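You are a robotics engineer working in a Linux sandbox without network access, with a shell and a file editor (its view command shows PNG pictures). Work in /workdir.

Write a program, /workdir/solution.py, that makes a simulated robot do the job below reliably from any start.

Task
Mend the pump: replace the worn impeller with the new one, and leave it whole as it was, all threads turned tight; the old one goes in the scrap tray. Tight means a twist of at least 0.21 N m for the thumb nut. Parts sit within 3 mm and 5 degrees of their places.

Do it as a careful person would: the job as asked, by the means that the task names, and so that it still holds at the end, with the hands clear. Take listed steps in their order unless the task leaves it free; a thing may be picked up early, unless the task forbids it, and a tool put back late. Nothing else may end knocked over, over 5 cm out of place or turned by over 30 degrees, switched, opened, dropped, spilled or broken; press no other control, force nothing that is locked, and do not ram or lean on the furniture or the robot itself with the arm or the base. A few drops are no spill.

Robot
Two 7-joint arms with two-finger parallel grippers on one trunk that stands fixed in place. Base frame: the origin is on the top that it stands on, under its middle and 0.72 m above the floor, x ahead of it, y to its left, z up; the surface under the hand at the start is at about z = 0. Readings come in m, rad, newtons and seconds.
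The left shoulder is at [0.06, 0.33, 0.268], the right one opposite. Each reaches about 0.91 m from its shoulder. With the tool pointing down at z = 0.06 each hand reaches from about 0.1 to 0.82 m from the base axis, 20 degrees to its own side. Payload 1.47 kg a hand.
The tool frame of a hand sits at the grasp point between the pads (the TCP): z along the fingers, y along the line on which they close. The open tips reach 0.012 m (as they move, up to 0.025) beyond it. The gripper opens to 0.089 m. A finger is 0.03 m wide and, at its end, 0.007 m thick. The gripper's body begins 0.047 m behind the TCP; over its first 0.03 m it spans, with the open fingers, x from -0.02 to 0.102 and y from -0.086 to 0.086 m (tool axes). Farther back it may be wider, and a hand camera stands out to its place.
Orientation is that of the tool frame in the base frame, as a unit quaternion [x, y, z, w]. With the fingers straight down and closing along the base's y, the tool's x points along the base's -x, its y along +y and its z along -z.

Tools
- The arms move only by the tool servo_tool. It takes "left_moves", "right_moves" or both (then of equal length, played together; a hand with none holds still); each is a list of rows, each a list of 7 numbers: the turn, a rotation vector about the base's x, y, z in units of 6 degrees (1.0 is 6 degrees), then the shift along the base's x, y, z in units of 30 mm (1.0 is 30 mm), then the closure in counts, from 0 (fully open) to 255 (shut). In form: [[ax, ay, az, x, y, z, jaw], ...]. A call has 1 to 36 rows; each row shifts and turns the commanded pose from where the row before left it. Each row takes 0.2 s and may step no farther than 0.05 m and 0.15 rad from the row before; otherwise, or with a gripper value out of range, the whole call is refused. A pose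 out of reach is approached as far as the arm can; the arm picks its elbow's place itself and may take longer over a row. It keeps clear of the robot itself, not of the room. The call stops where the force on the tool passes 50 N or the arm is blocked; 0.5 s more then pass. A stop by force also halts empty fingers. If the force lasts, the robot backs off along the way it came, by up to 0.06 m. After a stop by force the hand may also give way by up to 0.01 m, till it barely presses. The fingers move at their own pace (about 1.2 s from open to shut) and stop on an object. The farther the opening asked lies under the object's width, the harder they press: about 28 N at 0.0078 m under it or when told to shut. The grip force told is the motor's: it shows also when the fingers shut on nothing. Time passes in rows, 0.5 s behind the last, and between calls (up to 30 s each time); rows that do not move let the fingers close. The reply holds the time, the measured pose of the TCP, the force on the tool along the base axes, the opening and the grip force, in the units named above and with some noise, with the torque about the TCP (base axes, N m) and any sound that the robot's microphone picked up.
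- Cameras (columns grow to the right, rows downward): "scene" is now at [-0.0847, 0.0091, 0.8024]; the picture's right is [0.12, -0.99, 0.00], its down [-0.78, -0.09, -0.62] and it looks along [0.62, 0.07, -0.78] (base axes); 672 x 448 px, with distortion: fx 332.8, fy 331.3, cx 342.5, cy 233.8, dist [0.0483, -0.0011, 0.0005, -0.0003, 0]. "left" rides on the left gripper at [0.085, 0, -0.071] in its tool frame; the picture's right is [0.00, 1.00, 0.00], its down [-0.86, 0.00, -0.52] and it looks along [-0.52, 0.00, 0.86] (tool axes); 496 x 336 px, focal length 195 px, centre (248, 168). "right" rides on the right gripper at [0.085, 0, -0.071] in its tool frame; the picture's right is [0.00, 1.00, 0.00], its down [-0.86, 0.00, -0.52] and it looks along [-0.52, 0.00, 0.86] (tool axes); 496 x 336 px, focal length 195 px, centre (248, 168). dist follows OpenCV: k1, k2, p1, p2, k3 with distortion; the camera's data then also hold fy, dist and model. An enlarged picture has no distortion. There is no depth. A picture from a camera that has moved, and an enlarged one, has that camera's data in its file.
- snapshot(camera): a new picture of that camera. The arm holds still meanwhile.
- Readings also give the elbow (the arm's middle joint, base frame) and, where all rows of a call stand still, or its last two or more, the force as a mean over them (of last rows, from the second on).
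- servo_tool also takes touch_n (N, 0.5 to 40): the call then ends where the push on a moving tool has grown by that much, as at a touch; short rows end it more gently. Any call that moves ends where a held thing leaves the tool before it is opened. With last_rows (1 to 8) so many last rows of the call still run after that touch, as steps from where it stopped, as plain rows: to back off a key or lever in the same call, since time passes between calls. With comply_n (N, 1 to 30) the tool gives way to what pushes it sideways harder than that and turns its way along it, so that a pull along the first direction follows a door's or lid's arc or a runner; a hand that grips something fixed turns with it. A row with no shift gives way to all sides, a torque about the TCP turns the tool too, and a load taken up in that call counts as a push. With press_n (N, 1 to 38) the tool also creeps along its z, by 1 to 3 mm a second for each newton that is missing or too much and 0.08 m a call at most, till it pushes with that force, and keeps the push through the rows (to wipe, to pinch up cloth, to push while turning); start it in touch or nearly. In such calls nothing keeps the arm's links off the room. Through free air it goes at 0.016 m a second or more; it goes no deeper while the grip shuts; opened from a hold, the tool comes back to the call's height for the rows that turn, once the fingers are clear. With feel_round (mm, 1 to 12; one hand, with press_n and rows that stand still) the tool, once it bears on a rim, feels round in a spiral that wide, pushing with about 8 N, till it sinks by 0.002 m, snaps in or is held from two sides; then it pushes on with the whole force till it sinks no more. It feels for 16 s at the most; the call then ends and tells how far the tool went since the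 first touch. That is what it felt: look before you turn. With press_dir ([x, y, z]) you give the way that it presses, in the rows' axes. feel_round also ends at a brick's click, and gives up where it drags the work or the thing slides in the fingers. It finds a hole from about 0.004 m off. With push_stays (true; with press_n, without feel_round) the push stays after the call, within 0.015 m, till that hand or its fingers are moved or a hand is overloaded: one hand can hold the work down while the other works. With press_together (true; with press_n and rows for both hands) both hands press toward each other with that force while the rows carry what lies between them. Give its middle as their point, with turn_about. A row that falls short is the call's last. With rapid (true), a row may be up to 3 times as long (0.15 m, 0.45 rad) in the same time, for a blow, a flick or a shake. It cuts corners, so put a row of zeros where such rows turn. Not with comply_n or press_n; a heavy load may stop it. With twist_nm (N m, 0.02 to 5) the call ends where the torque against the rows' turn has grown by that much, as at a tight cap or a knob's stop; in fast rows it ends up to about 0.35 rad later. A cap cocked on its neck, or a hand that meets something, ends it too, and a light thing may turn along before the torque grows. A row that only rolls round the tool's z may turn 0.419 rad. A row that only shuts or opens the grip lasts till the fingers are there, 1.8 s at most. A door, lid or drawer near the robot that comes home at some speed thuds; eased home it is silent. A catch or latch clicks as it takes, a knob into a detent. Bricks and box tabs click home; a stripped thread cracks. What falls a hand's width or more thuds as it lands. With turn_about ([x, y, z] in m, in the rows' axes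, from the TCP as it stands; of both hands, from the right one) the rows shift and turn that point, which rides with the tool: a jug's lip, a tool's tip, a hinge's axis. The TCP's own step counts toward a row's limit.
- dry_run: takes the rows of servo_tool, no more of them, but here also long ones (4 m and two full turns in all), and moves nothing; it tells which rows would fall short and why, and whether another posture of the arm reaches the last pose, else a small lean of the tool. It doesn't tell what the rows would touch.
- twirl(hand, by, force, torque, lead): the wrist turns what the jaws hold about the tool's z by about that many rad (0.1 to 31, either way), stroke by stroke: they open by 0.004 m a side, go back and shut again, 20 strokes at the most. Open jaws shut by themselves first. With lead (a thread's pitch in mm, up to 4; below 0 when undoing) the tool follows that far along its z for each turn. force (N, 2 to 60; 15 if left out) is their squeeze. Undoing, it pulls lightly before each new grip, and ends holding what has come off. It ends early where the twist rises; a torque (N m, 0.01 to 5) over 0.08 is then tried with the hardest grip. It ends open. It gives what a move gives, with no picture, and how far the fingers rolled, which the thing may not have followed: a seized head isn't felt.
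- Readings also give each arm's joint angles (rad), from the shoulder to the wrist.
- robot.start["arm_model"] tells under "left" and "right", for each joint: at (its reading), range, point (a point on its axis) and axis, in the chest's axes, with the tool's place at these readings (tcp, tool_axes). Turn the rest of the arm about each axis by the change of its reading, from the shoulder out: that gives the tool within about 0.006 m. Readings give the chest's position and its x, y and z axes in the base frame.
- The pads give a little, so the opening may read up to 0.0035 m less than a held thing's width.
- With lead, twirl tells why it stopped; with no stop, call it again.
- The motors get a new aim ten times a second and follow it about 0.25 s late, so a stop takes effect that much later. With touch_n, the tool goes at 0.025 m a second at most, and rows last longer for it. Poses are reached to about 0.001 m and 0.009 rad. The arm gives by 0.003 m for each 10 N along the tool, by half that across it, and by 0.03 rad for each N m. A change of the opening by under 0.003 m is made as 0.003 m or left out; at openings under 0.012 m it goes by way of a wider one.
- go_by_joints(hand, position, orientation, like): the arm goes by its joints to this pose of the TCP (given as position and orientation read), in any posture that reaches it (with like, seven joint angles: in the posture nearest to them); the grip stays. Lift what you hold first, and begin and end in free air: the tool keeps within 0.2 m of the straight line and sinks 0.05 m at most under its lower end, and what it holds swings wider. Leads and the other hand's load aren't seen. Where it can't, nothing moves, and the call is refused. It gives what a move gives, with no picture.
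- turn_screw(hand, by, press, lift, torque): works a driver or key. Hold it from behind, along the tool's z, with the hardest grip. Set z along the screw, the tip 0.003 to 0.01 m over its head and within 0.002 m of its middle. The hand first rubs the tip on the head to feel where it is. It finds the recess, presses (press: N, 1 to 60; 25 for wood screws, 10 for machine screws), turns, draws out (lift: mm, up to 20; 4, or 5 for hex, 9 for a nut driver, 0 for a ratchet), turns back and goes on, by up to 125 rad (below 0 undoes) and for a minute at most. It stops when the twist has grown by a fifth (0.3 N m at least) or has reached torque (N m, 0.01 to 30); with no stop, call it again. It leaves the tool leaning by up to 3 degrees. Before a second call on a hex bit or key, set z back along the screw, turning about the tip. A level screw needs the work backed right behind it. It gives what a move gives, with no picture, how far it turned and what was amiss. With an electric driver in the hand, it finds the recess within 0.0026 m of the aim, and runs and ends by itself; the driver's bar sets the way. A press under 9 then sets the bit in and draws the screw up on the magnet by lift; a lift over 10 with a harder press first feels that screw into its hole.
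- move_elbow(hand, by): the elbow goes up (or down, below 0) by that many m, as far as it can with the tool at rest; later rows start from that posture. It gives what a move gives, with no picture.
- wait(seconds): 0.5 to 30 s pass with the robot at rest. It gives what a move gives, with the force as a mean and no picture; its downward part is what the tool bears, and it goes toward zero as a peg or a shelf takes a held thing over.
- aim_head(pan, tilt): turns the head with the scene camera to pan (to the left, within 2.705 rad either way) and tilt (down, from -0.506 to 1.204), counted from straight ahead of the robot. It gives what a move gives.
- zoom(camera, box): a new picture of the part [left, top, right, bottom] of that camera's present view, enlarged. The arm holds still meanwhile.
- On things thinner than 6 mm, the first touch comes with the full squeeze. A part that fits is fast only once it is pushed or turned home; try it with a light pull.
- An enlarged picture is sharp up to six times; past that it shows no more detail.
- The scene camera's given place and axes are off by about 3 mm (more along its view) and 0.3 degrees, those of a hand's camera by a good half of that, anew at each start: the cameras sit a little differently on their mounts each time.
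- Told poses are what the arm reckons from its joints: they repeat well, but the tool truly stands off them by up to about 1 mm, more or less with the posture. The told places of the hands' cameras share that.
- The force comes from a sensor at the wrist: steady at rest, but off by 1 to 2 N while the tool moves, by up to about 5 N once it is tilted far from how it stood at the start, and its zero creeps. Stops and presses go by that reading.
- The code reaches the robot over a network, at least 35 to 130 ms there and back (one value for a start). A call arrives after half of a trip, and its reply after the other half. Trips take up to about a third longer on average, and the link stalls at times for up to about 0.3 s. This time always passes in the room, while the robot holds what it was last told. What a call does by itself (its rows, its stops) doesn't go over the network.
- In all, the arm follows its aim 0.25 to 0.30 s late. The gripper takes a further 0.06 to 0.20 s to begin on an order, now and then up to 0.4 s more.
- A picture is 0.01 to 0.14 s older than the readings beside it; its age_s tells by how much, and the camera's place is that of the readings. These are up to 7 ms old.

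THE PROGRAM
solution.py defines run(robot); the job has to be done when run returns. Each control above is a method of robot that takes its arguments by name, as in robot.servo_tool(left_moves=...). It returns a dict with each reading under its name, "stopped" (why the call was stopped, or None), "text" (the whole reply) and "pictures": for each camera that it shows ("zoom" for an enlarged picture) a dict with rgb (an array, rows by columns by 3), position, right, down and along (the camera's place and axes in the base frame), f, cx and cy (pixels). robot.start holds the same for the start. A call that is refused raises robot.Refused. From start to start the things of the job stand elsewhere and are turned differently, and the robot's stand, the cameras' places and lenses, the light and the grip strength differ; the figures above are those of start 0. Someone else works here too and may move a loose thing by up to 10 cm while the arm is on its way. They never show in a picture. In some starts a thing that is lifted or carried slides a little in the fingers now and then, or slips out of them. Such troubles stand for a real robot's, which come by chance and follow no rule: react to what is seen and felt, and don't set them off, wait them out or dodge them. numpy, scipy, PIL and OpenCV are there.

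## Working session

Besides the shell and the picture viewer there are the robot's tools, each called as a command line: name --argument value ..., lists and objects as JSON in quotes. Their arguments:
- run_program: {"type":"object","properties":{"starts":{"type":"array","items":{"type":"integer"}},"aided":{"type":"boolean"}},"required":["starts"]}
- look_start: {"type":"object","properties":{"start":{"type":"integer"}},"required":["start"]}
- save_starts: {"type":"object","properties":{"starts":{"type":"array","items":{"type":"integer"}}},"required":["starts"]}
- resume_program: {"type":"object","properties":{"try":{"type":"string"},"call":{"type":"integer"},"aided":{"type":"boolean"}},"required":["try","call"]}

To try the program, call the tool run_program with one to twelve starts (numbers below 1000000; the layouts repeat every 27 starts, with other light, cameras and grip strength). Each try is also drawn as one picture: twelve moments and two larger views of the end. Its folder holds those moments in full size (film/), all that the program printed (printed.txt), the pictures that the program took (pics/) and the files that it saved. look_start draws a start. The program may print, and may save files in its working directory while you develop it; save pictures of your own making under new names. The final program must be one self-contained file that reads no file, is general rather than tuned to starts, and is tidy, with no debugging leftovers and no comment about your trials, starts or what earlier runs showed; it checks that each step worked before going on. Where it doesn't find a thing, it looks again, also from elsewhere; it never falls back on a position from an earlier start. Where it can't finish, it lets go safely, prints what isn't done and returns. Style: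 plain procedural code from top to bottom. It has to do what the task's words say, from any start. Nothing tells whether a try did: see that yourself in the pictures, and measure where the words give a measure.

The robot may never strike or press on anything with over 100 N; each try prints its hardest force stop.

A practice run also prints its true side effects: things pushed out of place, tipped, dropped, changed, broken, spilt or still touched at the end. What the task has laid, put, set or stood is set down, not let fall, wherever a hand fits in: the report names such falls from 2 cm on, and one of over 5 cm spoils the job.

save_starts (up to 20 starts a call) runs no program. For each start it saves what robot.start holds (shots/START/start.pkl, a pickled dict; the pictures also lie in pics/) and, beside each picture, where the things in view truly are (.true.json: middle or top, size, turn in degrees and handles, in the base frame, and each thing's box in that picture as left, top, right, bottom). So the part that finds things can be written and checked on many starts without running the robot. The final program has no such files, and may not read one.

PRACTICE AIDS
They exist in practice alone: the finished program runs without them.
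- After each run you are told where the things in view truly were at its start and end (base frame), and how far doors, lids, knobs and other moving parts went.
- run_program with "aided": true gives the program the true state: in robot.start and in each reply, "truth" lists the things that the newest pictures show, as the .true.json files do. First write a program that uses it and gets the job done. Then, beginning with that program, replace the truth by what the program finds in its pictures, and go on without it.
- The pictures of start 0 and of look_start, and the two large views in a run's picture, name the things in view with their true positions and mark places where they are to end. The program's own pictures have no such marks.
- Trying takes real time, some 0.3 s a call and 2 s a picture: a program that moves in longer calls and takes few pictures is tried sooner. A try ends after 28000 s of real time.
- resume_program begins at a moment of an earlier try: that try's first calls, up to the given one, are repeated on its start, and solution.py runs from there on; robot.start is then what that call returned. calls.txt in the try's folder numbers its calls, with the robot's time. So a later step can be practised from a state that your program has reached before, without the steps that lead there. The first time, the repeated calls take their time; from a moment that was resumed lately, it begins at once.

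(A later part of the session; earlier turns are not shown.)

View /workdir/dev/m0.png

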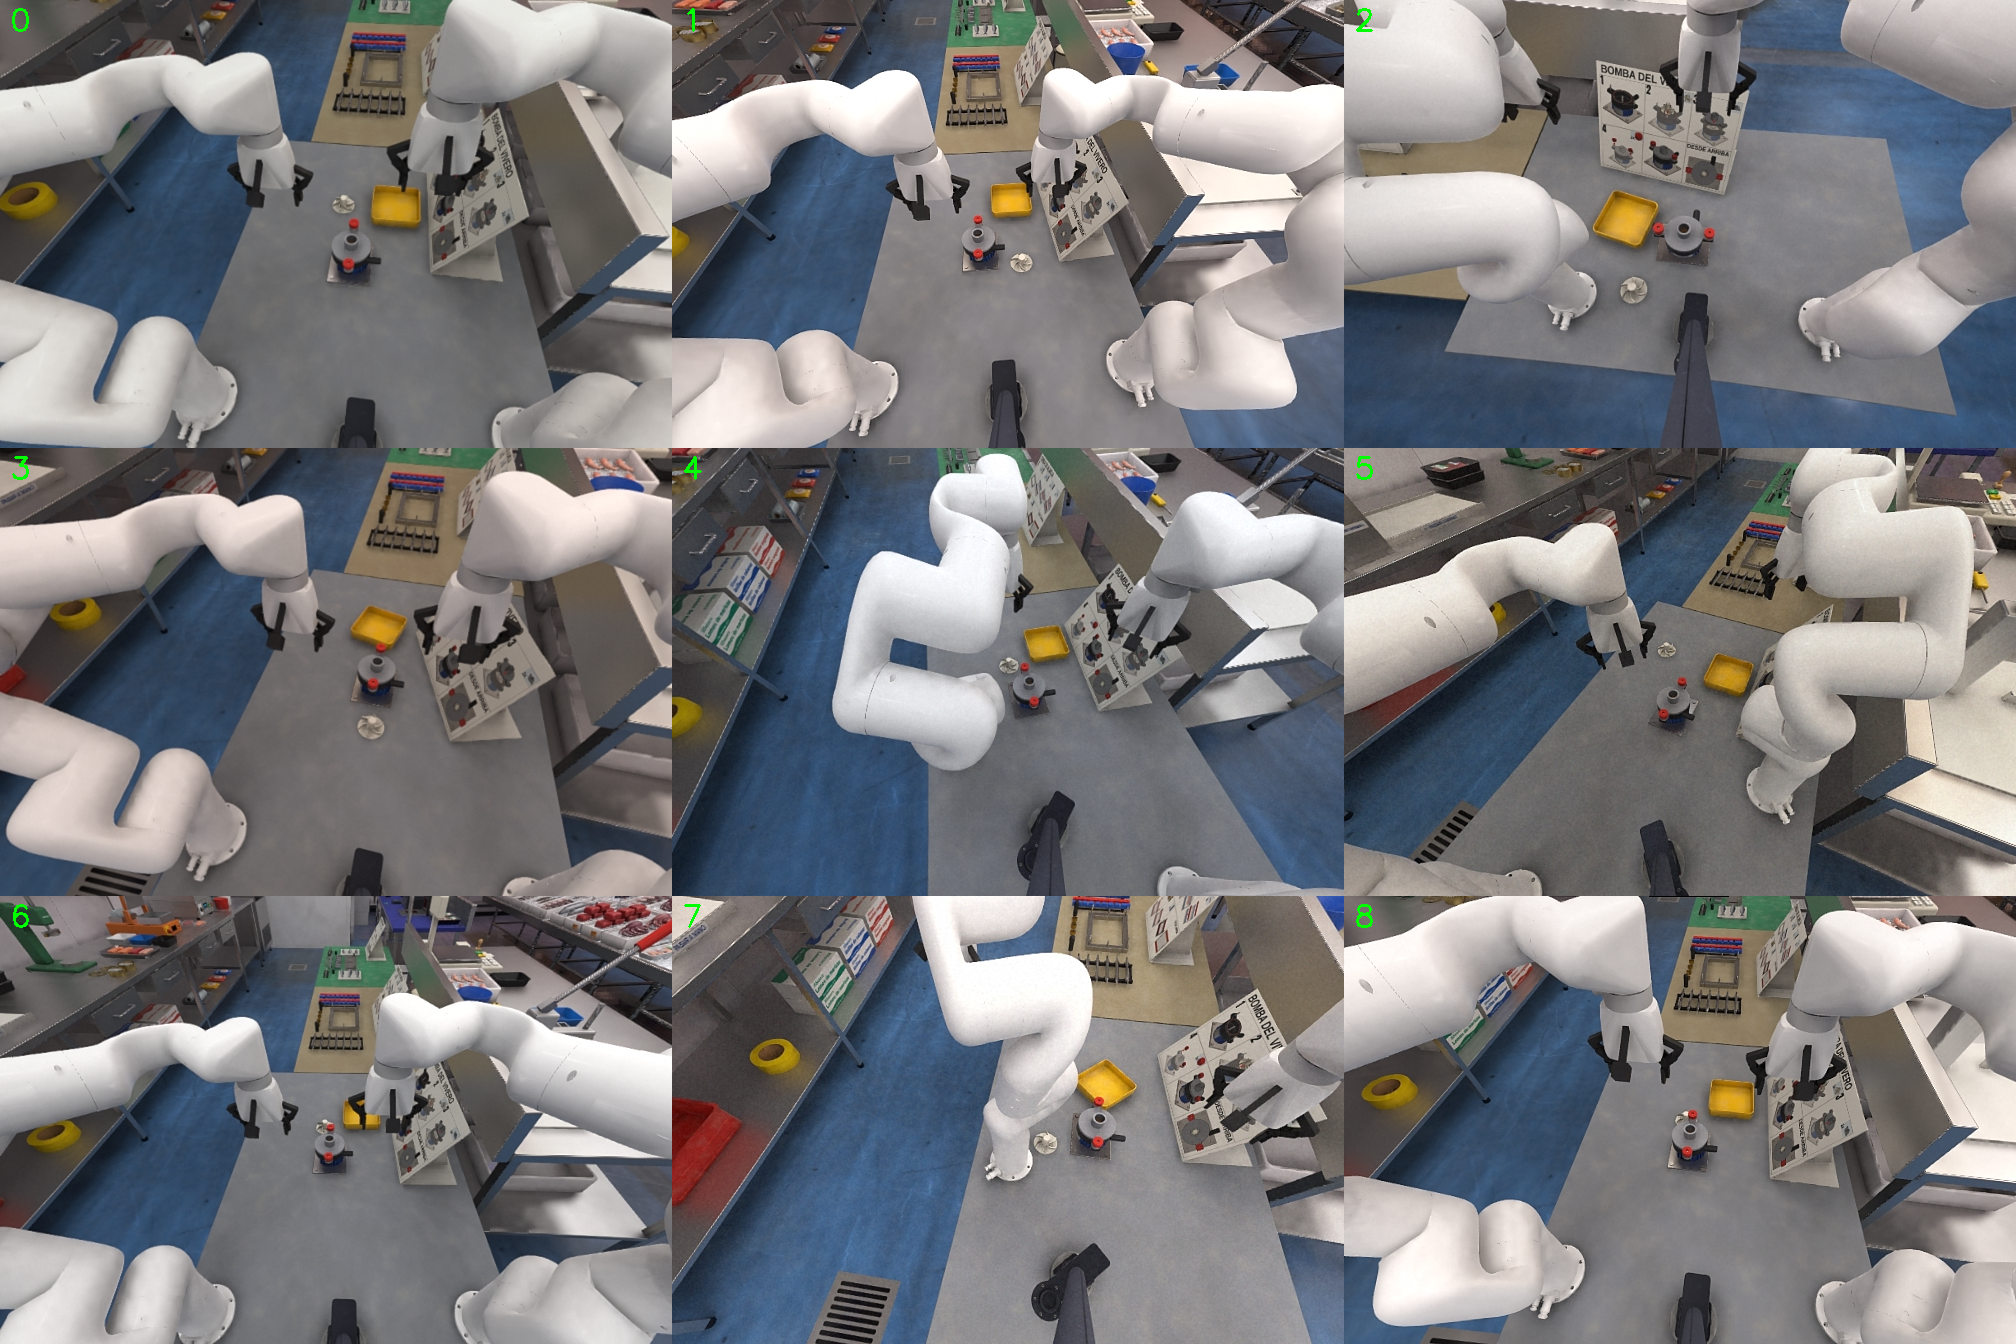

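View /workdir/dev/m1.png

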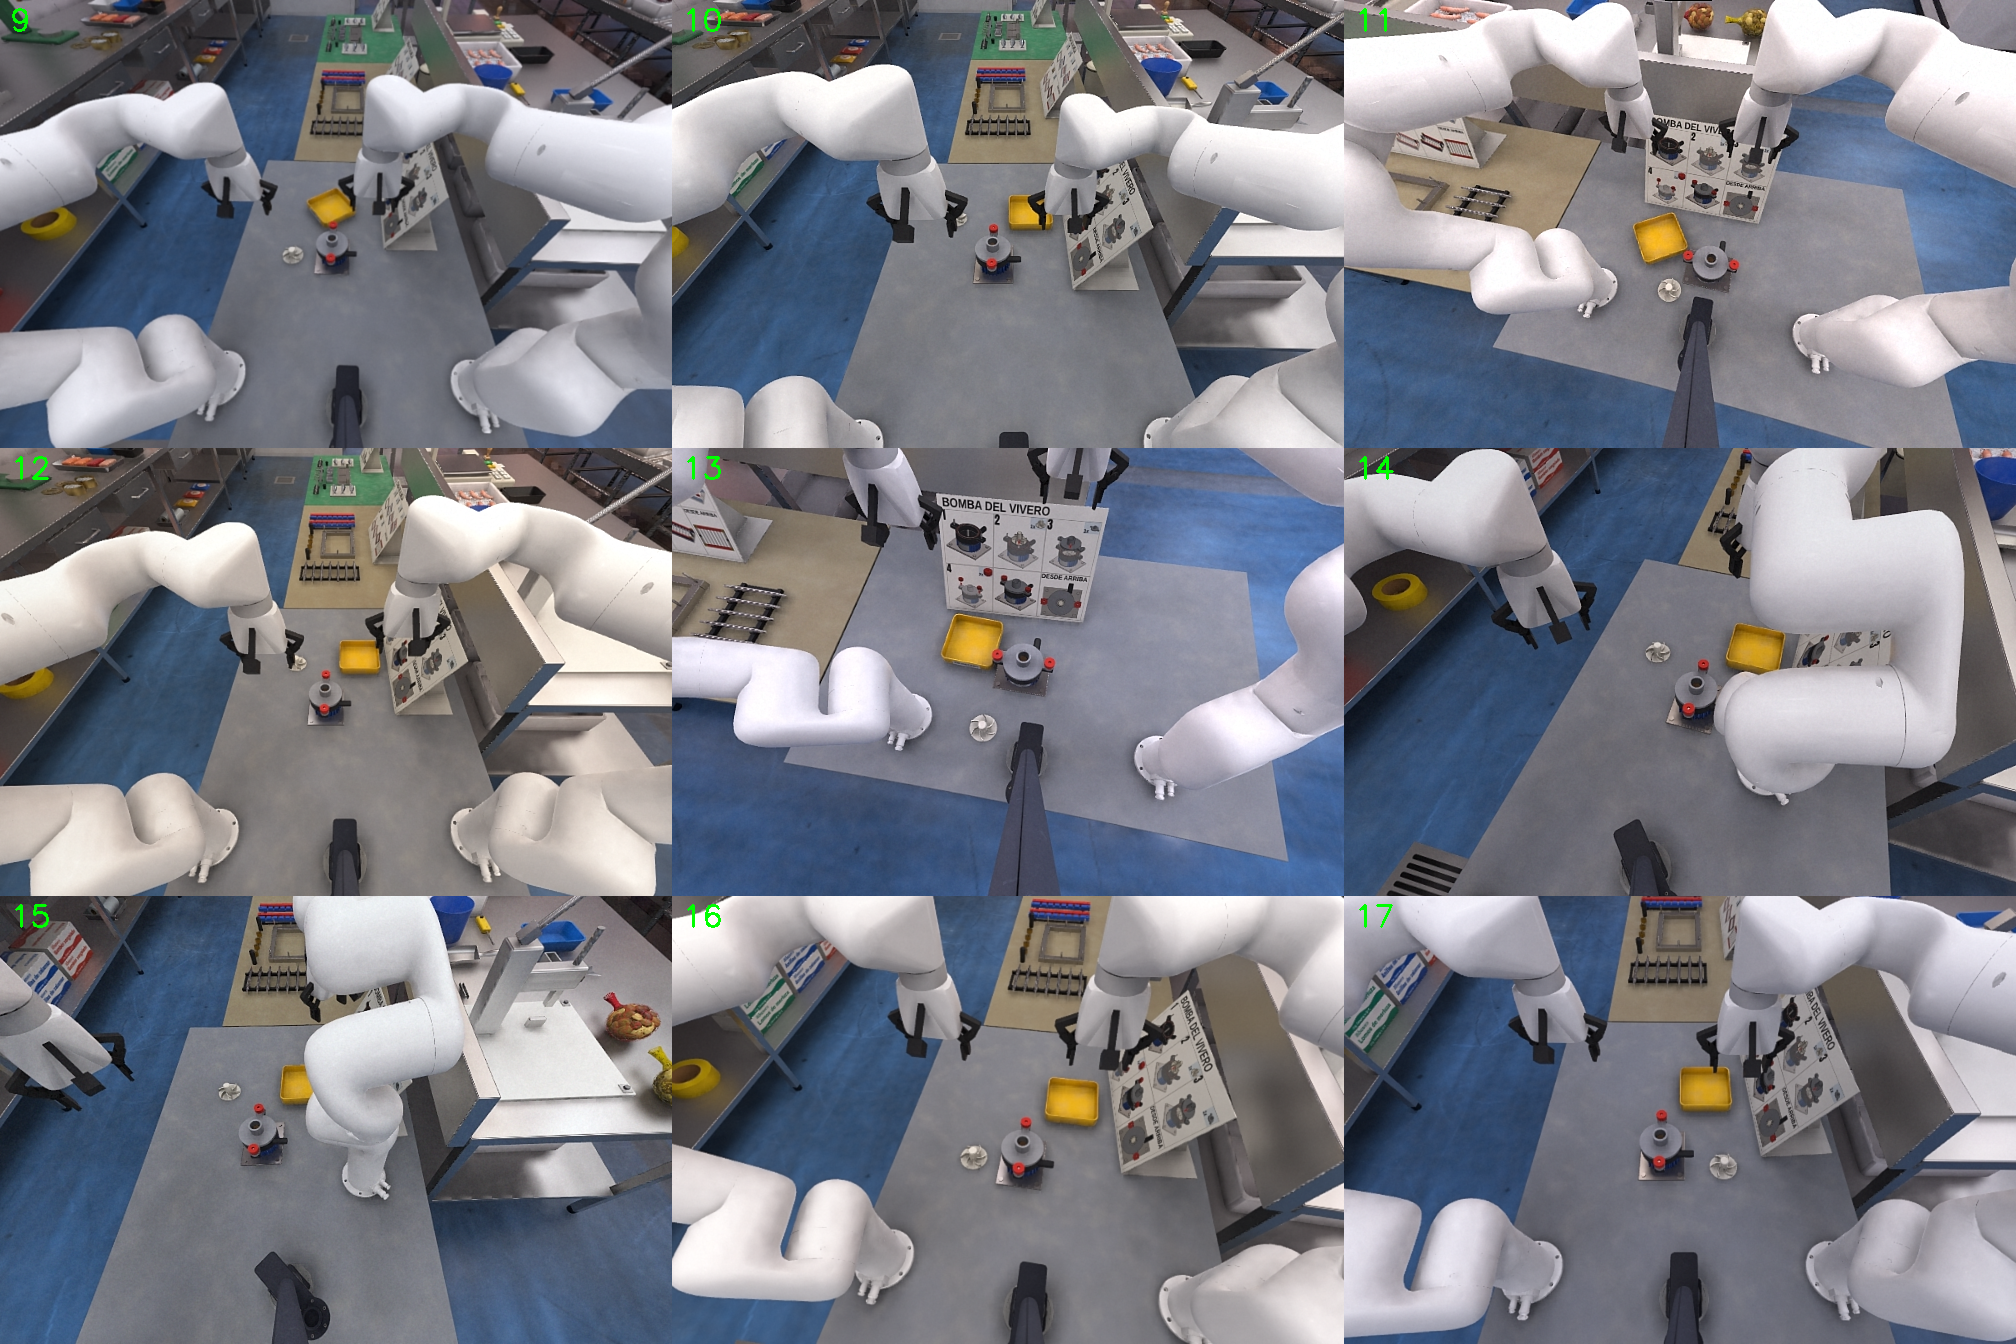

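View /workdir/dev/m2.png

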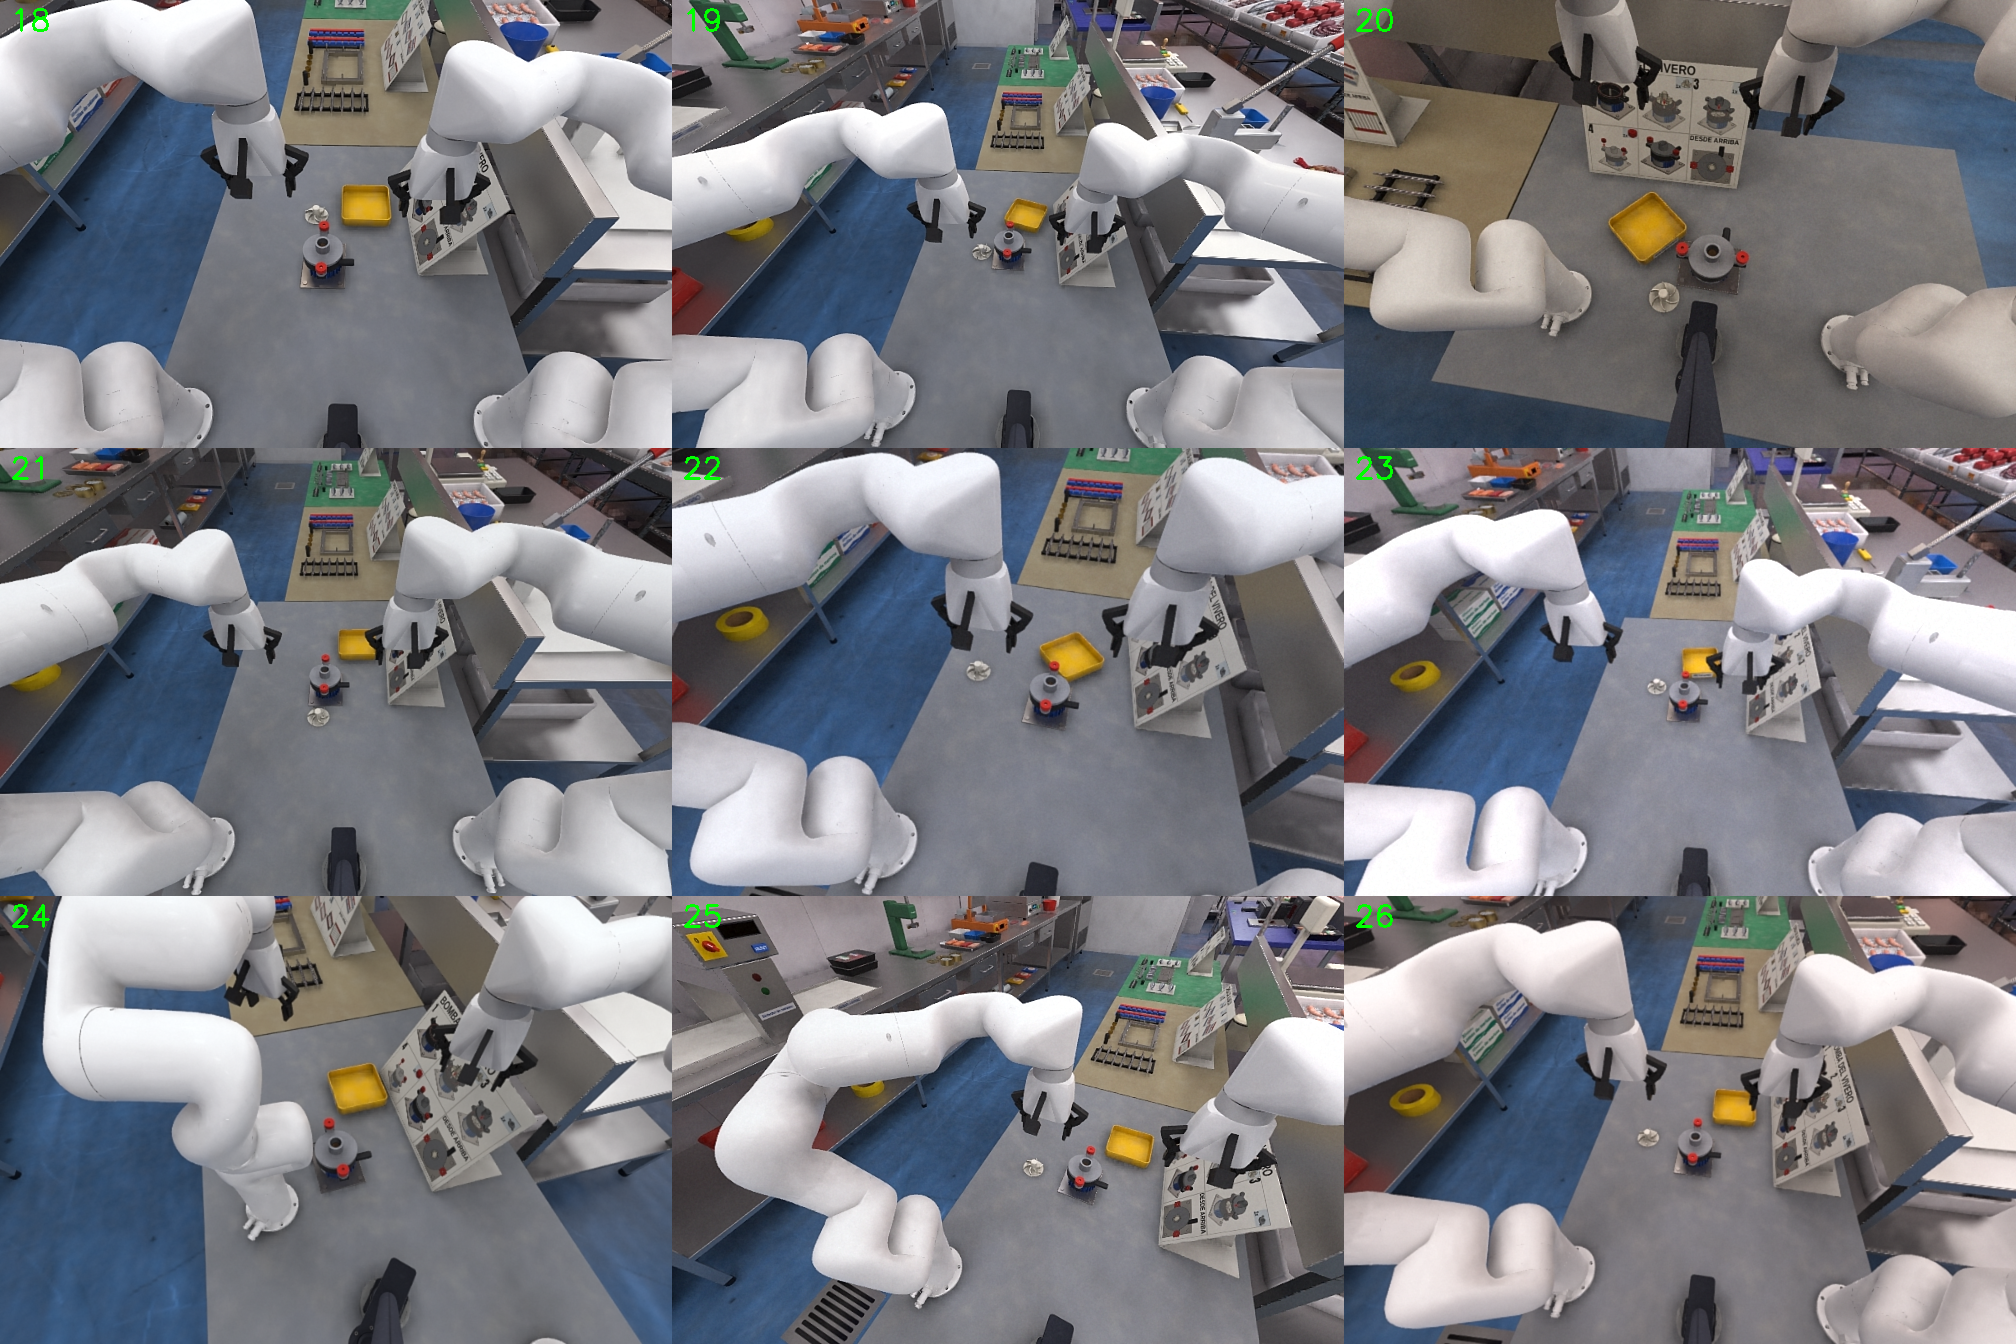

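```bash
cd /workdir; cat > solution.py <<'E'
import numpy as np, cv2
def save(n,p): cv2.imwrite(n+'.png',p['rgb'][:,:,::-1])
def run(robot):
    r=robot.zoom(camera='scene',box=[260,40,445,180]); print(r['text']); print({k:(v if k!='rgb' else v.shape) for k,v in r['pictures']['zoom'].items()})
    save('leaf',r['pictures']['zoom'])
    r=robot.zoom(camera='scene',box=[265,65,385,115]); save('leaf1',r['pictures']['zoom'])
    r=robot.zoom(camera='scene',box=[330,65,440,125]); save('leaf2',r['pictures']['zoom'])
    r=robot.zoom(camera='scene',box=[285,180,400,300]); save('pump',r['pictures']['zoom'])
    print({k:(v if k!='rgb' else v.shape) for k,v in r['pictures']['zoom'].items()})
    r=robot.servo_tool(left_moves=[[0,0,0,0,0,0.1,0]]); print(r['text']); print(r['pictures'].keys()); print(r.keys())
    r=robot.dry_run(left_moves=[[0,0,0,30,0,0.1,0]]); print(r)
    print([a for a in dir(robot)])
E
```

```text
(no output)
```

run_program --starts '[13]'

```text
start 13: the program ran to its end; ended at 1 s after 6 calls; force stops 0; side effects: none; picture: runs/003_start13/film.png
truly, at the start (base frame, m): new impeller middle [0.064, 0.126, 0.02], turned 90.0 degrees; pump cover middle [0.24, 0.05, 0.09], turned -90.0 degrees; thumb nut middle [0.24, 0.118, 0.089], turned -90.0 degrees; thumb nut middle [0.24, -0.018, 0.089], turned -90.0 degrees; worn impeller middle [0.24, 0.05, 0.072], turned -90.0 degrees; scrap top [0.306, 0.207, 0.004], turned -92.0 degrees; leaflet middle [0.521, 0.112, 0.133], turned -87.0 degrees; scrap tray middle [0.306, 0.207, 0.018], turned -92.0 degrees
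truly, at the end (base frame, m): new impeller middle [0.064, 0.126, 0.02], turned 90.0 degrees; pump cover middle [0.24, 0.05, 0.09], turned -90.0 degrees; thumb nut middle [0.24, 0.118, 0.089], turned -90.0 degrees; thumb nut middle [0.24, -0.018, 0.089], turned -90.0 degrees; worn impeller middle [0.24, 0.05, 0.072], turned -90.0 degrees; scrap top [0.306, 0.207, 0.004], turned -92.0 degrees; leaflet middle [0.521, 0.112, 0.133], turned -87.0 degrees; scrap tray middle [0.306, 0.207, 0.018], turned -92.0 degrees
 'f': 973.7, 'cx': 303.7, 'cy': 622.9, 'age_s': 0.037, 'rgb': (448, 672, 3)}
{'position': array([-0.104 ,  0.0102,  0.7829]), 'right': array([ 0.1795, -0.9838,  0.    ]), 'down': array([-0.9119, -0.1664, -0.3751]), 'along': array([ 0.369 ,  0.0673, -0.927 ]), 'f': 1111.8, 'cx': 335.9, 'cy': 200.9, 'age_s': 0.032, 'rgb': (448, 672, 3)}
time: 1.2
left_position: [0.3468, 0.3067, 0.3389]
left_orientation: [0.0, 1.0, 0.0, 0.0]
left_contact_force: [-0.1, 0.0, -0.1]
left_moment: [-0.02, -0.01, -0.01]
left_gripper_width: 0.0888
left_grip_force: 0.0
left_joint angles: [1.211, -0.955, -0.654, 2.251, -0.527, 1.71, -2.428]
left_elbow: [0.0139, 0.5431, 0.4712]
right_position: [0.4626, 0.0023, 0.3742]
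right_orientation: [0.0, 1.0, 0.0, 0.0]
right_contact_force: [0.0, 0.1, 0.1]
right_moment: [-0.01, 0.01, 0.0]
right_gripper_width: 0.0888
right_grip_force: 0.0
right_joint angles: [0.541, 0.176, 0.171, 1.408, -0.03, 1.559, -2.431]
right_elbow: [0.1429, -0.2698, 0.547]
left joints allow a turn about the tool's z of: [1.571, -6.283]
chest position: [-0.0, 0.0001, 0.268]
chest axes: [[1.0, 0.0, 0.0], [0.0, 1.0, 0.0], [0.0, 0.0, 1.0]]
head pan, tilt: [0.18, 1.187]
dict_keys([])
dict_keys(['stopped', 'text', 'time', 'left_position', 'left_orientation', 'left_contact_force', 'left_moment', 'left_gripper_width', 'left_grip_force', 'left_joint angles', 'left_elbow', 'right_position', 'right_orientation', 'right_contact_force', 'right_moment', 'right_gripper_width', 'right_grip_force', 'right_joint angles', 'right_elbow', "left joints allow a turn about the tool's z of", 'chest position', 'chest axes', 'head pan, tilt', 'pictures'])
{'stopped': None, 'text': 'left hand would fall short: row 1 (row 1: joint 1 at its end (1 is at the shoulder); short by 0.546 m and 0.0 rad; no clear posture reaches the last pose from here)', 'left hand would fall short': 'row 1 (row 1: joint 1 at its end (1 is at the shoulder); short by 0.546 m and 0.0 rad; no clear posture reaches the last pose from here)', 'pictures': {}}
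['Refused', '__class__', '__copy__', '__deepcopy__', '__delattr__', '__dict__', '__dir__', '__doc__', '__eq__', '__firstlineno__', '__format__', '__ge__', '__getattr__', '__getattribute__', '__getstate__', '__gt__', '__hash__', '__init__', '__init_subclass__', '__le__', '__lt__', '__module__', '__ne__', '__new__', '__reduce__', '__reduce_ex__', '__repr__', '__setattr__', '__sizeof__', '__static_attributes__', '__str__', '__subclasshook__', '__weakref__', '_answer', '_n', 'start']
```

```bash
cd /workdir; ls -R runs | head -40; cat runs/003_start13/calls.txt; head -c 1200 runs/003_start13/printed.txt; cd runs/003_start13; python3 -c "
import cv2,numpy as np
a=[cv2.imread(n+'.png') for n in ['leaf','leaf1','leaf2','pump']]
print([x.shape for x in a])
cv2.imwrite('/workdir/dev/v.png',np.vstack([np.hstack(a[:2]),np.hstack(a[2:])]))"
```

```text
runs:
003_start13

runs/003_start13:
calls.txt
film
film.png
leaf.png
leaf1.png
leaf2.png
pics
printed.txt
pump.png
solution.py

runs/003_start13/film:
00_0s.png
01_0s.png
02_0s.png
03_0s.png
04_0s.png
05_0s.png
06_1s.png
07_1s.png
08_1s.png
09_1s.png
10_1s.png
11_1s.png

runs/003_start13/pics:
000_left.json
000_left.png
000_right.json
000_right.png
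000_scene.json
000_scene.png
001_zoom.json
001_zoom.png
002_zoom.json
002_zoom.png
1 0.1 s zoom
2 0.2 s zoom
3 0.3 s zoom
4 0.4 s zoom
5 1.2 s servo_tool
6 1.3 s dry_run
3.26 times; it has an f, cx and cy of its own
{'position': array([-0.104 ,  0.0102,  0.7829]), 'right': array([ 0.1795, -0.9838,  0.    ]), 'down': array([-0.9119, -0.1664, -0.3751]), 'along': array([ 0.369 ,  0.0673, -0.927 ]), 'f': 973.7, 'cx': 303.7, 'cy': 622.9, 'age_s': 0.037, 'rgb': (448, 672, 3)}
{'position': array([-0.104 ,  0.0102,  0.7829]), 'right': array([ 0.1795, -0.9838,  0.    ]), 'down': array([-0.9119, -0.1664, -0.3751]), 'along': array([ 0.369 ,  0.0673, -0.927 ]), 'f': 1111.8, 'cx': 335.9, 'cy': 200.9, 'age_s': 0.032, 'rgb': (448, 672, 3)}
time: 1.2
left_position: [0.3468, 0.3067, 0.3389]
left_orientation: [0.0, 1.0, 0.0, 0.0]
left_contact_force: [-0.1, 0.0, -0.1]
left_moment: [-0.02, -0.01, -0.01]
left_gripper_width: 0.0888
left_grip_force: 0.0
left_joint angles: [1.211, -0.955, -0.654, 2.251, -0.527, 1.71, -2.428]
left_elbow: [0.0139, 0.5431, 0.4712]
right_position: [0.4626, 0.0023, 0.3742]
right_orientation: [0.0, 1.0, 0.0, 0.0]
right_contact_force: [0.0, 0.1, 0.1]
right_moment: [-0.01, 0.01, 0.0]
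right_gripper_width: 0.0888
right_grip_force: 0.0
right_joint angles: [0.541, 0.176, 0.171, 1.408, -0.03, 1.559, -2.431]
right_elbow: [0.1429, -0.2698, 0.547]
left j[(448, 672, 3), (448, 672, 3), (448, 672, 3), (448, 672, 3)]
```

View /workdir/dev/v.png

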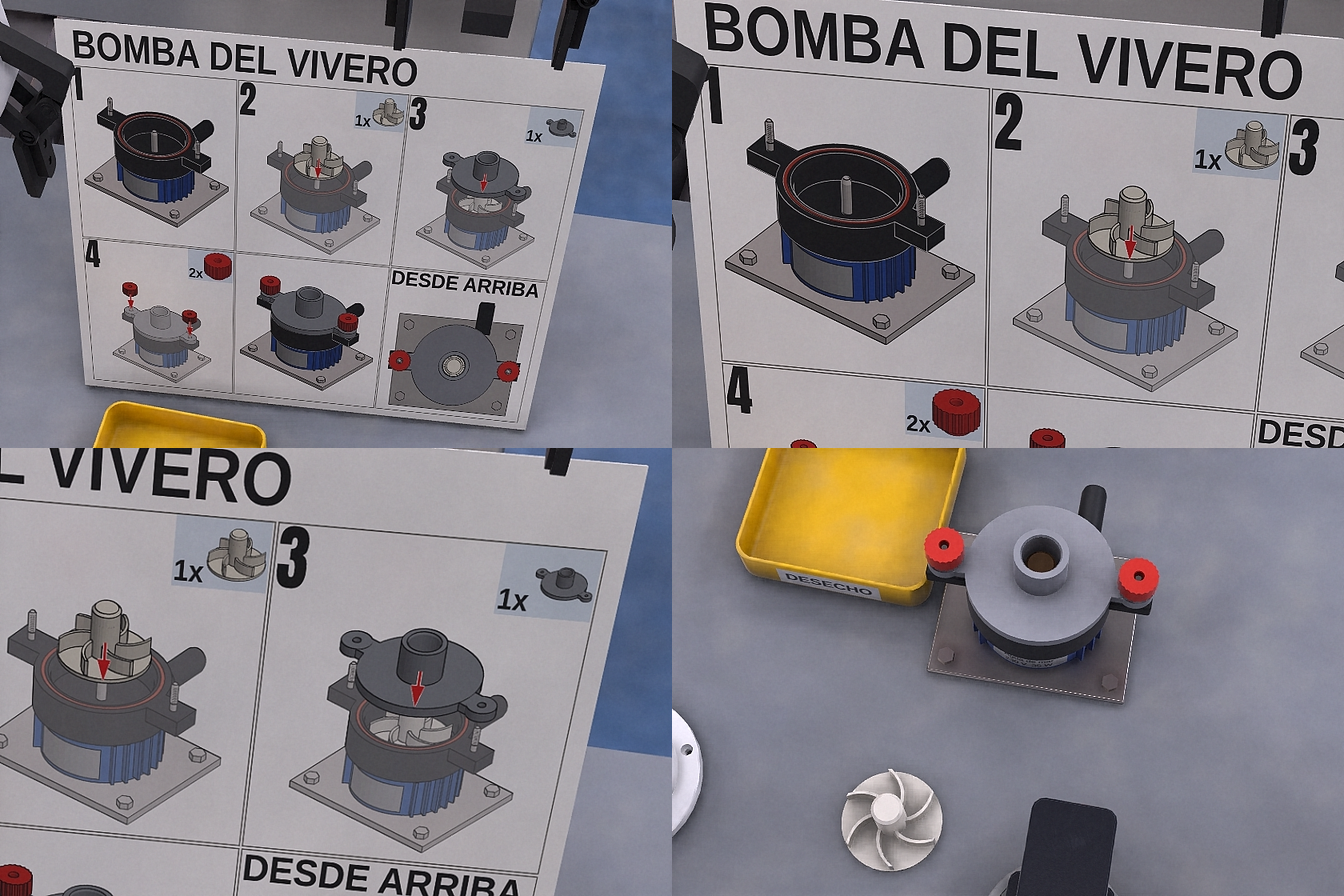

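```bash
cd /workdir; cat > dev/lib0.py <<'E'
import numpy as np, cv2, pickle
from scipy.spatial.transform import Rotation as Rot
np.set_printoptions(precision=4,suppress=True,linewidth=150)
S={}
def keep(r):
    for k,v in r.items():
        if k!='pictures': S[k]=v
    return r
def pos(h): return np.array(S[h+'_position'])
def rot(h): return Rot.from_quat(S[h+'_orientation'])
def down(yaw):
    return Rot.from_euler('z',yaw)*Rot.from_quat([0,1,0,0])
def counts(w): return float(np.clip(255*(1-w/0.089),0,255))
JAW={'left':0,'right':0}
def move(robot,h,p=None,R=None,w=None,step=0.035,turn=0.12,tail=0,**kw):
    p0,R0=pos(h),rot(h)
    p=p0 if p is None else np.array(p); R=R0 if R is None else R
    if w is not None: JAW[h]=counts(w)
    d=p-p0; rv=(R*R0.inv()).as_rotvec()
    n=max(1,int(np.ceil(max(np.linalg.norm(d)/step,np.linalg.norm(rv)/turn))))
    rows=[list(rv/n/np.radians(6))+list(d/n/0.03)+[JAW[h]] for _ in range(n)]+[[0]*6+[JAW[h]]]*tail
    while rows:
        r=keep(robot.servo_tool(**{h+'_moves':[[float(x) for x in q] for q in rows[:36]]},**kw)); rows=rows[36:]
        if r['stopped']: print('STOP',r['stopped']); break
    return r
def st(h,tag=''):
    print(tag,'t',S['time'],'p',pos(h),'F',S[h+'_contact_force'],'M',S[h+'_moment'],'w',S[h+'_gripper_width'],'g',S[h+'_grip_force'],'yaw',round(np.degrees((rot(h)*down(0).inv()).as_rotvec()[2]),1))
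def save(n,p):
    cv2.imwrite(n+'.png',p['rgb'][:,:,::-1]); pickle.dump((p,{k:v for k,v in S.items()}),open(n+'.pkl','wb'))
def proj(c,P):
    d=np.array(P)-c['position']; z=d@c['along']
    return np.array([c['cx']+c['f']*(d@c['right'])/z,c['cy']+c['f']*(d@c['down'])/z])
def zoomat(robot,h,P,half,name):
    R=rot(h); c=dict(position=pos(h)+R.apply([0.085,0,-0.071]),right=R.apply([0,1,0]),down=R.apply([-0.8545,0,-0.5195]),along=R.apply([-0.5195,0,0.8545]),f=194.6,cx=248,cy=168)
    u,v=proj(c,P); s=half*194.6/((np.array(P)-c['position'])@c['along'])
    box=[int(max(0,u-s*1.476)),int(max(0,v-s)),int(min(496,u+s*1.476)),int(min(336,v+s))]
    r=keep(robot.zoom(camera=h,box=box)); save(name,r['pictures']['zoom']); return r
def extra(r):
    std=('time','left_','right_','chest','head')
    return ' | '.join(l for l in r['text'].split('\n') if not l.startswith(std))
def truth(name):
    t=S.get('truth'); t=t['things'] if isinstance(t,dict) else t
    return [x for x in t if x['name']==name]
E
cat > dev/e1.py <<'E'
def run(robot):
    keep(robot.start); h='left'
    print(S['truth'])
    move(robot,'right',[0.25,-0.3,0.4])
    N=np.array([0.382,0.06,0.089])
    move(robot,h,N+[0,0,0.12],down(0),0.05); st(h)
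    save('a0',keep(robot.snapshot(camera=h))['pictures'][h])
    move(robot,h,N+[0,0,0.045],down(0),0.05); st(h)
    save('a1',keep(robot.snapshot(camera=h))['pictures'][h])
    zoomat(robot,h,N,0.03,'a2')
    move(robot,h,N+[0,0,0.018],down(0),0.05); st(h)
    r=move(robot,h,w=0.02);st(h,'grip'); print(extra(r))
    zoomat(robot,h,N,0.03,'a3')
    r=keep(robot.twirl(hand=h,by=-6.28,force=30,lead=-1.0)); st(h,'tw'); print(extra(r))
    zoomat(robot,h,N,0.03,'a4'); print(truth('thumb nut'))
E
cat dev/lib0.py dev/e1.py > solution.py
```

```text
(no output)
```

run_program --starts '[0]' --aided true

```text
start 0: the program ran to its end; ended at 34 s after 11 calls; force stops 0; side effects: none; picture: runs/004_start0/film.png
truly, at the start (base frame, m): new impeller middle [0.669, 0.108, 0.02], turned -52.0 degrees; pump cover middle [0.45, 0.06, 0.09], turned 180.0 degrees; thumb nut middle [0.518, 0.06, 0.089], turned 180.0 degrees; thumb nut middle [0.382, 0.06, 0.089], turned 180.0 degrees; worn impeller middle [0.45, 0.06, 0.072], turned 180.0 degrees; scrap top [0.67, -0.06, 0.004], turned 180.0 degrees; leaflet middle [0.646, -0.262, 0.133], turned 180.0 degrees
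truly, at the end (base frame, m): new impeller middle [0.669, 0.108, 0.02], turned -52.0 degrees; pump cover middle [0.45, 0.06, 0.09], turned 180.0 degrees; thumb nut middle [0.518, 0.06, 0.089], turned 180.0 degrees; thumb nut middle [0.382, 0.06, 0.09], turned 179.0 degrees; scrap top [0.67, -0.06, 0.004], turned 180.0 degrees; scrap tray middle [0.67, -0.06, 0.018], turned 180.0 degrees; leaflet middle [0.646, -0.262, 0.133], turned 180.0 degrees
[{'name': 'new impeller', 'centre': [0.669, 0.108, 0.02], 'size': [0.072, 0.072, 0.04], 'yaw': -52.0, 'tilt': 0, 'foot_top_z': [0.0, 0.04]}, {'name': 'pump cover', 'centre': [0.45, 0.06, 0.09], 'size': [0.162, 0.106, 0.036], 'yaw': 180.0, 'tilt': 0, 'foot_top_z': [0.072, 0.108]}, {'name': 'thumb nut', 'centre': [0.518, 0.06, 0.089], 'size': [0.028, 0.028, 0.018], 'yaw': 180.0, 'tilt': 0, 'foot_top_z': [0.08, 0.098]}, {'name': 'thumb nut', 'centre': [0.382, 0.06, 0.089], 'size': [0.028, 0.028, 0.018], 'yaw': 180.0, 'tilt': 0, 'foot_top_z': [0.08, 0.098]}, {'name': 'worn impeller', 'centre': [0.45, 0.06, 0.072], 'size': [0.072, 0.072, 0.04], 'yaw': 180.0, 'tilt': 0, 'foot_top_z': [0.052, 0.092]}, {'name': 'scrap', 'top': [0.67, -0.06, 0.004], 'size': [0.136, 0.136], 'yaw': 180.0}, {'name': 'leaflet', 'centre': [0.646, -0.262, 0.133], 'size': [0.42, 0.193, 0.265], 'yaw': 180.0, 'tilt': 0, 'foot_top_z': [0.0, 0.265]}]
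 t 4.2 p [0.3832 0.06   0.209 ] F [-0.5, 0.0, -0.4] M [-0.01, -0.07, -0.01] w 0.0499 g 0.1 yaw 0.0
 t 5.5 p [0.3809 0.0603 0.1334] F [-0.3, 0.6, -0.3] M [-0.1, -0.03, 0.0] w 0.0499 g 0.1 yaw 0.0
 t 6.5 p [0.3824 0.0596 0.1078] F [-0.3, 0.1, -0.1] M [-0.01, -0.05, 0.0] w 0.0499 g 0.1 yaw -0.1
grip t 8.7 p [0.3826 0.0595 0.1078] F [-0.3, -0.3, 0.2] M [0.19, -0.04, 0.03] w 0.028 g 27.1 yaw 0.0
left joints allow a turn about the tool's z of: [0.524, -6.283]
tw t 33.5 p [0.3825 0.0594 0.1085] F [-0.1, 0.3, -0.1] M [-0.04, -0.02, 0.0] w 0.0416 g 0.1 yaw 179.4
fingers rolled: -6.283 | strokes: 3
[{'name': 'thumb nut', 'centre': [0.518, 0.06, 0.089], 'size': [0.028, 0.028, 0.018], 'yaw': 180.0, 'tilt': 0, 'foot_top_z': [0.08, 0.098]}, {'name': 'thumb nut', 'centre': [0.382, 0.06, 0.09], 'size': [0.028, 0.028, 0.018], 'yaw': 179.0, 'tilt': 0, 'foot_top_z': [0.081, 0.099]}]
```

```bash
cd /workdir; cat > dev/mont.py <<'E'
import sys,cv2,numpy as np,glob
# usage: mont.py cols width files...
cols=int(sys.argv[1]); w=int(sys.argv[2]); fs=sys.argv[3:]
ims=[]
for f in fs:
    im=cv2.imread(f); h=int(w*448/672)
    s=min(w/im.shape[1],h/im.shape[0])
    im=cv2.resize(im,None,fx=s,fy=s,interpolation=cv2.INTER_AREA if s<1 else cv2.INTER_CUBIC)
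    c=np.zeros((h,w,3),np.uint8); c[:im.shape[0],:im.shape[1]]=im[:h,:w]
    cv2.putText(c,'/'.join(f.replace('pics/','').split('/')[-2:])[-26:-4],(4,14),0,0.45,(0,255,0),1); ims.append(c)
while len(ims)%cols: ims.append(ims[0]*0)
cv2.imwrite('/workdir/dev/v.png',np.vstack([np.hstack(ims[i:i+cols]) for i in range(0,len(ims),cols)]))
E
python3 dev/mont.py 3 500 runs/004_start0/a?.png runs/004_start0/film/11*
```

```text
(no output)
```

View /workdir/dev/v.png

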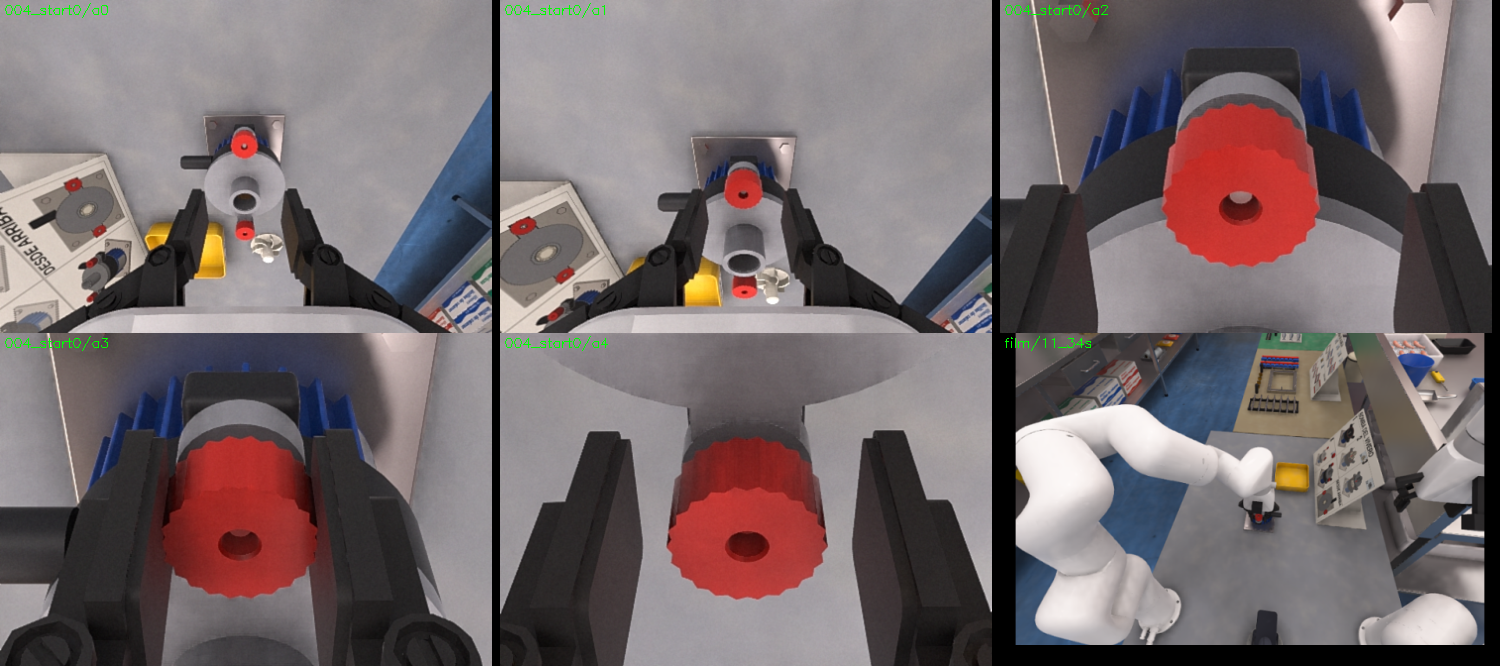

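```bash
cd /workdir; cat runs/004_start0/calls.txt; cat > dev/e1.py <<'E'
def run(robot):
    keep(robot.start); h='left'; JAW[h]=counts(0.042)
    N=np.array([0.382,0.06,0.089])
    for i in range(12):
        r=keep(robot.twirl(hand=h,by=-6.28,force=30,lead=-1.0)); st(h,'tw'); print(extra(r))
        if S['left_grip_force']>3: break
    zoomat(robot,h,N,0.03,'a4'); print(truth('thumb nut'))
    if S['left_grip_force']>3:
        JAW[h]=counts(0.02)
        move(robot,h,pos(h)+[0,0,0.03],step=0.005); st(h)
        zoomat(robot,h,N+[0,0,0.02],0.04,'a5'); print(truth('thumb nut'))
E
cat dev/lib0.py dev/e1.py > solution.py
```

```text
1 2.4 s servo_tool
2 4.2 s servo_tool
3 4.2 s snapshot
4 5.5 s servo_tool
5 5.5 s snapshot
6 5.6 s zoom
7 6.5 s servo_tool
8 8.7 s servo_tool
9 8.7 s zoom
10 33.5 s twirl
11 33.5 s zoom
```

resume_program --try "004_start0" --call 11 --aided true

```text
start 0: the program ran to its end; ended at 238 s after 9 calls; force stops 0; side effects: tp nut1 is still touched; picture: runs/005_start0/film.png
truly, at the start (base frame, m): new impeller middle [0.669, 0.108, 0.02], turned -52.0 degrees; pump cover middle [0.45, 0.06, 0.09], turned 180.0 degrees; thumb nut middle [0.518, 0.06, 0.089], turned 180.0 degrees; thumb nut middle [0.382, 0.06, 0.089], turned 180.0 degrees; worn impeller middle [0.45, 0.06, 0.072], turned 180.0 degrees; scrap top [0.67, -0.06, 0.004], turned 180.0 degrees; leaflet middle [0.646, -0.262, 0.133], turned 180.0 degrees
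truly, at the end (base frame, m): new impeller middle [0.669, 0.108, 0.02], turned -52.0 degrees; pump cover middle [0.45, 0.06, 0.09], turned 180.0 degrees; thumb nut middle [0.518, 0.06, 0.089], turned 180.0 degrees; thumb nut middle [0.382, 0.06, 0.131], turned -60.0 degrees; worn impeller middle [0.45, 0.06, 0.072], turned 180.0 degrees; scrap top [0.67, -0.06, 0.004], turned 180.0 degrees; scrap tray middle [0.67, -0.06, 0.018], turned 180.0 degrees; leaflet middle [0.646, -0.262, 0.133], turned 180.0 degrees
tw t 72.0 p [0.3819 0.0599 0.1088] F [-0.3, 0.4, -0.1] M [-0.06, -0.04, -0.01] w 0.0416 g 0.1 yaw 156.1
fingers rolled: -6.283 | strokes: 4
tw t 109.6 p [0.3825 0.0599 0.1099] F [-0.5, 0.1, 0.0] M [-0.03, -0.07, 0.0] w 0.0416 g 0.1 yaw 156.0
fingers rolled: -6.283 | strokes: 4
tw t 148.4 p [0.3822 0.06   0.1107] F [-0.7, -0.4, 0.3] M [0.07, -0.1, 0.0] w 0.0416 g 0.0 yaw 156.0
fingers rolled: -6.283 | strokes: 4
tw t 188.6 p [0.3825 0.0598 0.1119] F [-0.2, -0.1, 0.3] M [0.01, -0.03, 0.01] w 0.0416 g 0.1 yaw 155.7
fingers rolled: -6.283 | strokes: 4
tw t 227.5 p [0.3825 0.0599 0.1126] F [-0.4, -0.4, 0.1] M [0.06, -0.05, 0.01] w 0.0416 g 0.1 yaw 155.7
fingers rolled: -6.283 | strokes: 4
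tw t 236.4 p [0.3826 0.0602 0.1183] F [-0.5, -0.7, -0.2] M [0.11, -0.07, 0.01] w 0.028 g 28.2 yaw -64.2
fingers rolled: -2.443 | strokes: 2 | stopped: it has come off its thread and is still held
[{'name': 'thumb nut', 'centre': [0.518, 0.06, 0.089], 'size': [0.028, 0.028, 0.018], 'yaw': 180.0, 'tilt': 0, 'foot_top_z': [0.08, 0.098]}, {'name': 'thumb nut', 'centre': [0.382, 0.06, 0.1], 'size': [0.028, 0.028, 0.018], 'yaw': -60.0, 'tilt': 3, 'foot_top_z': [0.091, 0.11]}]
 t 238.3 p [0.3826 0.0604 0.1486] F [-0.2, -0.3, -0.1] M [0.06, -0.03, 0.0] w 0.028 g 28.2 yaw -64.2
[{'name': 'thumb nut', 'centre': [0.518, 0.06, 0.089], 'size': [0.028, 0.028, 0.018], 'yaw': 180.0, 'tilt': 0, 'foot_top_z': [0.08, 0.098]}, {'name': 'thumb nut', 'centre': [0.382, 0.06, 0.131], 'size': [0.028, 0.028, 0.018], 'yaw': -60.0, 'tilt': 3, 'foot_top_z': [0.121, 0.14]}]
```

```bash
cd /workdir; ls -la --time-style=full-iso runs/005_start0 | head -20; cat runs/005_start0/calls.txt | tail -10; python3 dev/mont.py 2 600 runs/005_start0/a?.png
```

```text
total 2768
drwxr-xr-x 4 agent agent    4096 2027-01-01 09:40:34.492546311 +0000 .
drwxr-xr-x 5 agent agent    4096 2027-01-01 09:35:14.884532831 +0000 ..
-rw-r--r-- 1 agent agent  504524 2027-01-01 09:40:08.348545209 +0000 a4.pkl
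-rw-r--r-- 1 agent agent  223867 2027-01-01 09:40:08.344545209 +0000 a4.png
-rw-r--r-- 1 agent agent  504645 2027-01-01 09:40:11.827738775 +0000 a5.pkl
-rw-r--r-- 1 agent agent  222838 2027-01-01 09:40:11.824545355 +0000 a5.png
-rw-r--r-- 1 agent agent     341 1970-01-01 00:00:00.000000000 +0000 calls.txt
drwxr-xr-x 2 agent agent    4096 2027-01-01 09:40:34.468546310 +0000 film
-rw-r--r-- 1 agent agent 1335932 1970-01-01 00:00:00.000000000 +0000 film.png
drwxr-xr-x 2 agent agent    4096 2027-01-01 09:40:11.807809340 +0000 pics
-rw-r--r-- 1 agent agent    1550 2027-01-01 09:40:11.827738775 +0000 printed.txt
-rw-r--r-- 1 agent agent    2849 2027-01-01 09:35:14.891533009 +0000 solution.py
11 33.5 s zoom
12 72.0 s twirl
13 109.6 s twirl
14 148.4 s twirl
15 188.6 s twirl
16 227.5 s twirl
17 236.4 s twirl
18 236.5 s zoom
19 238.3 s servo_tool
20 238.3 s zoom
```

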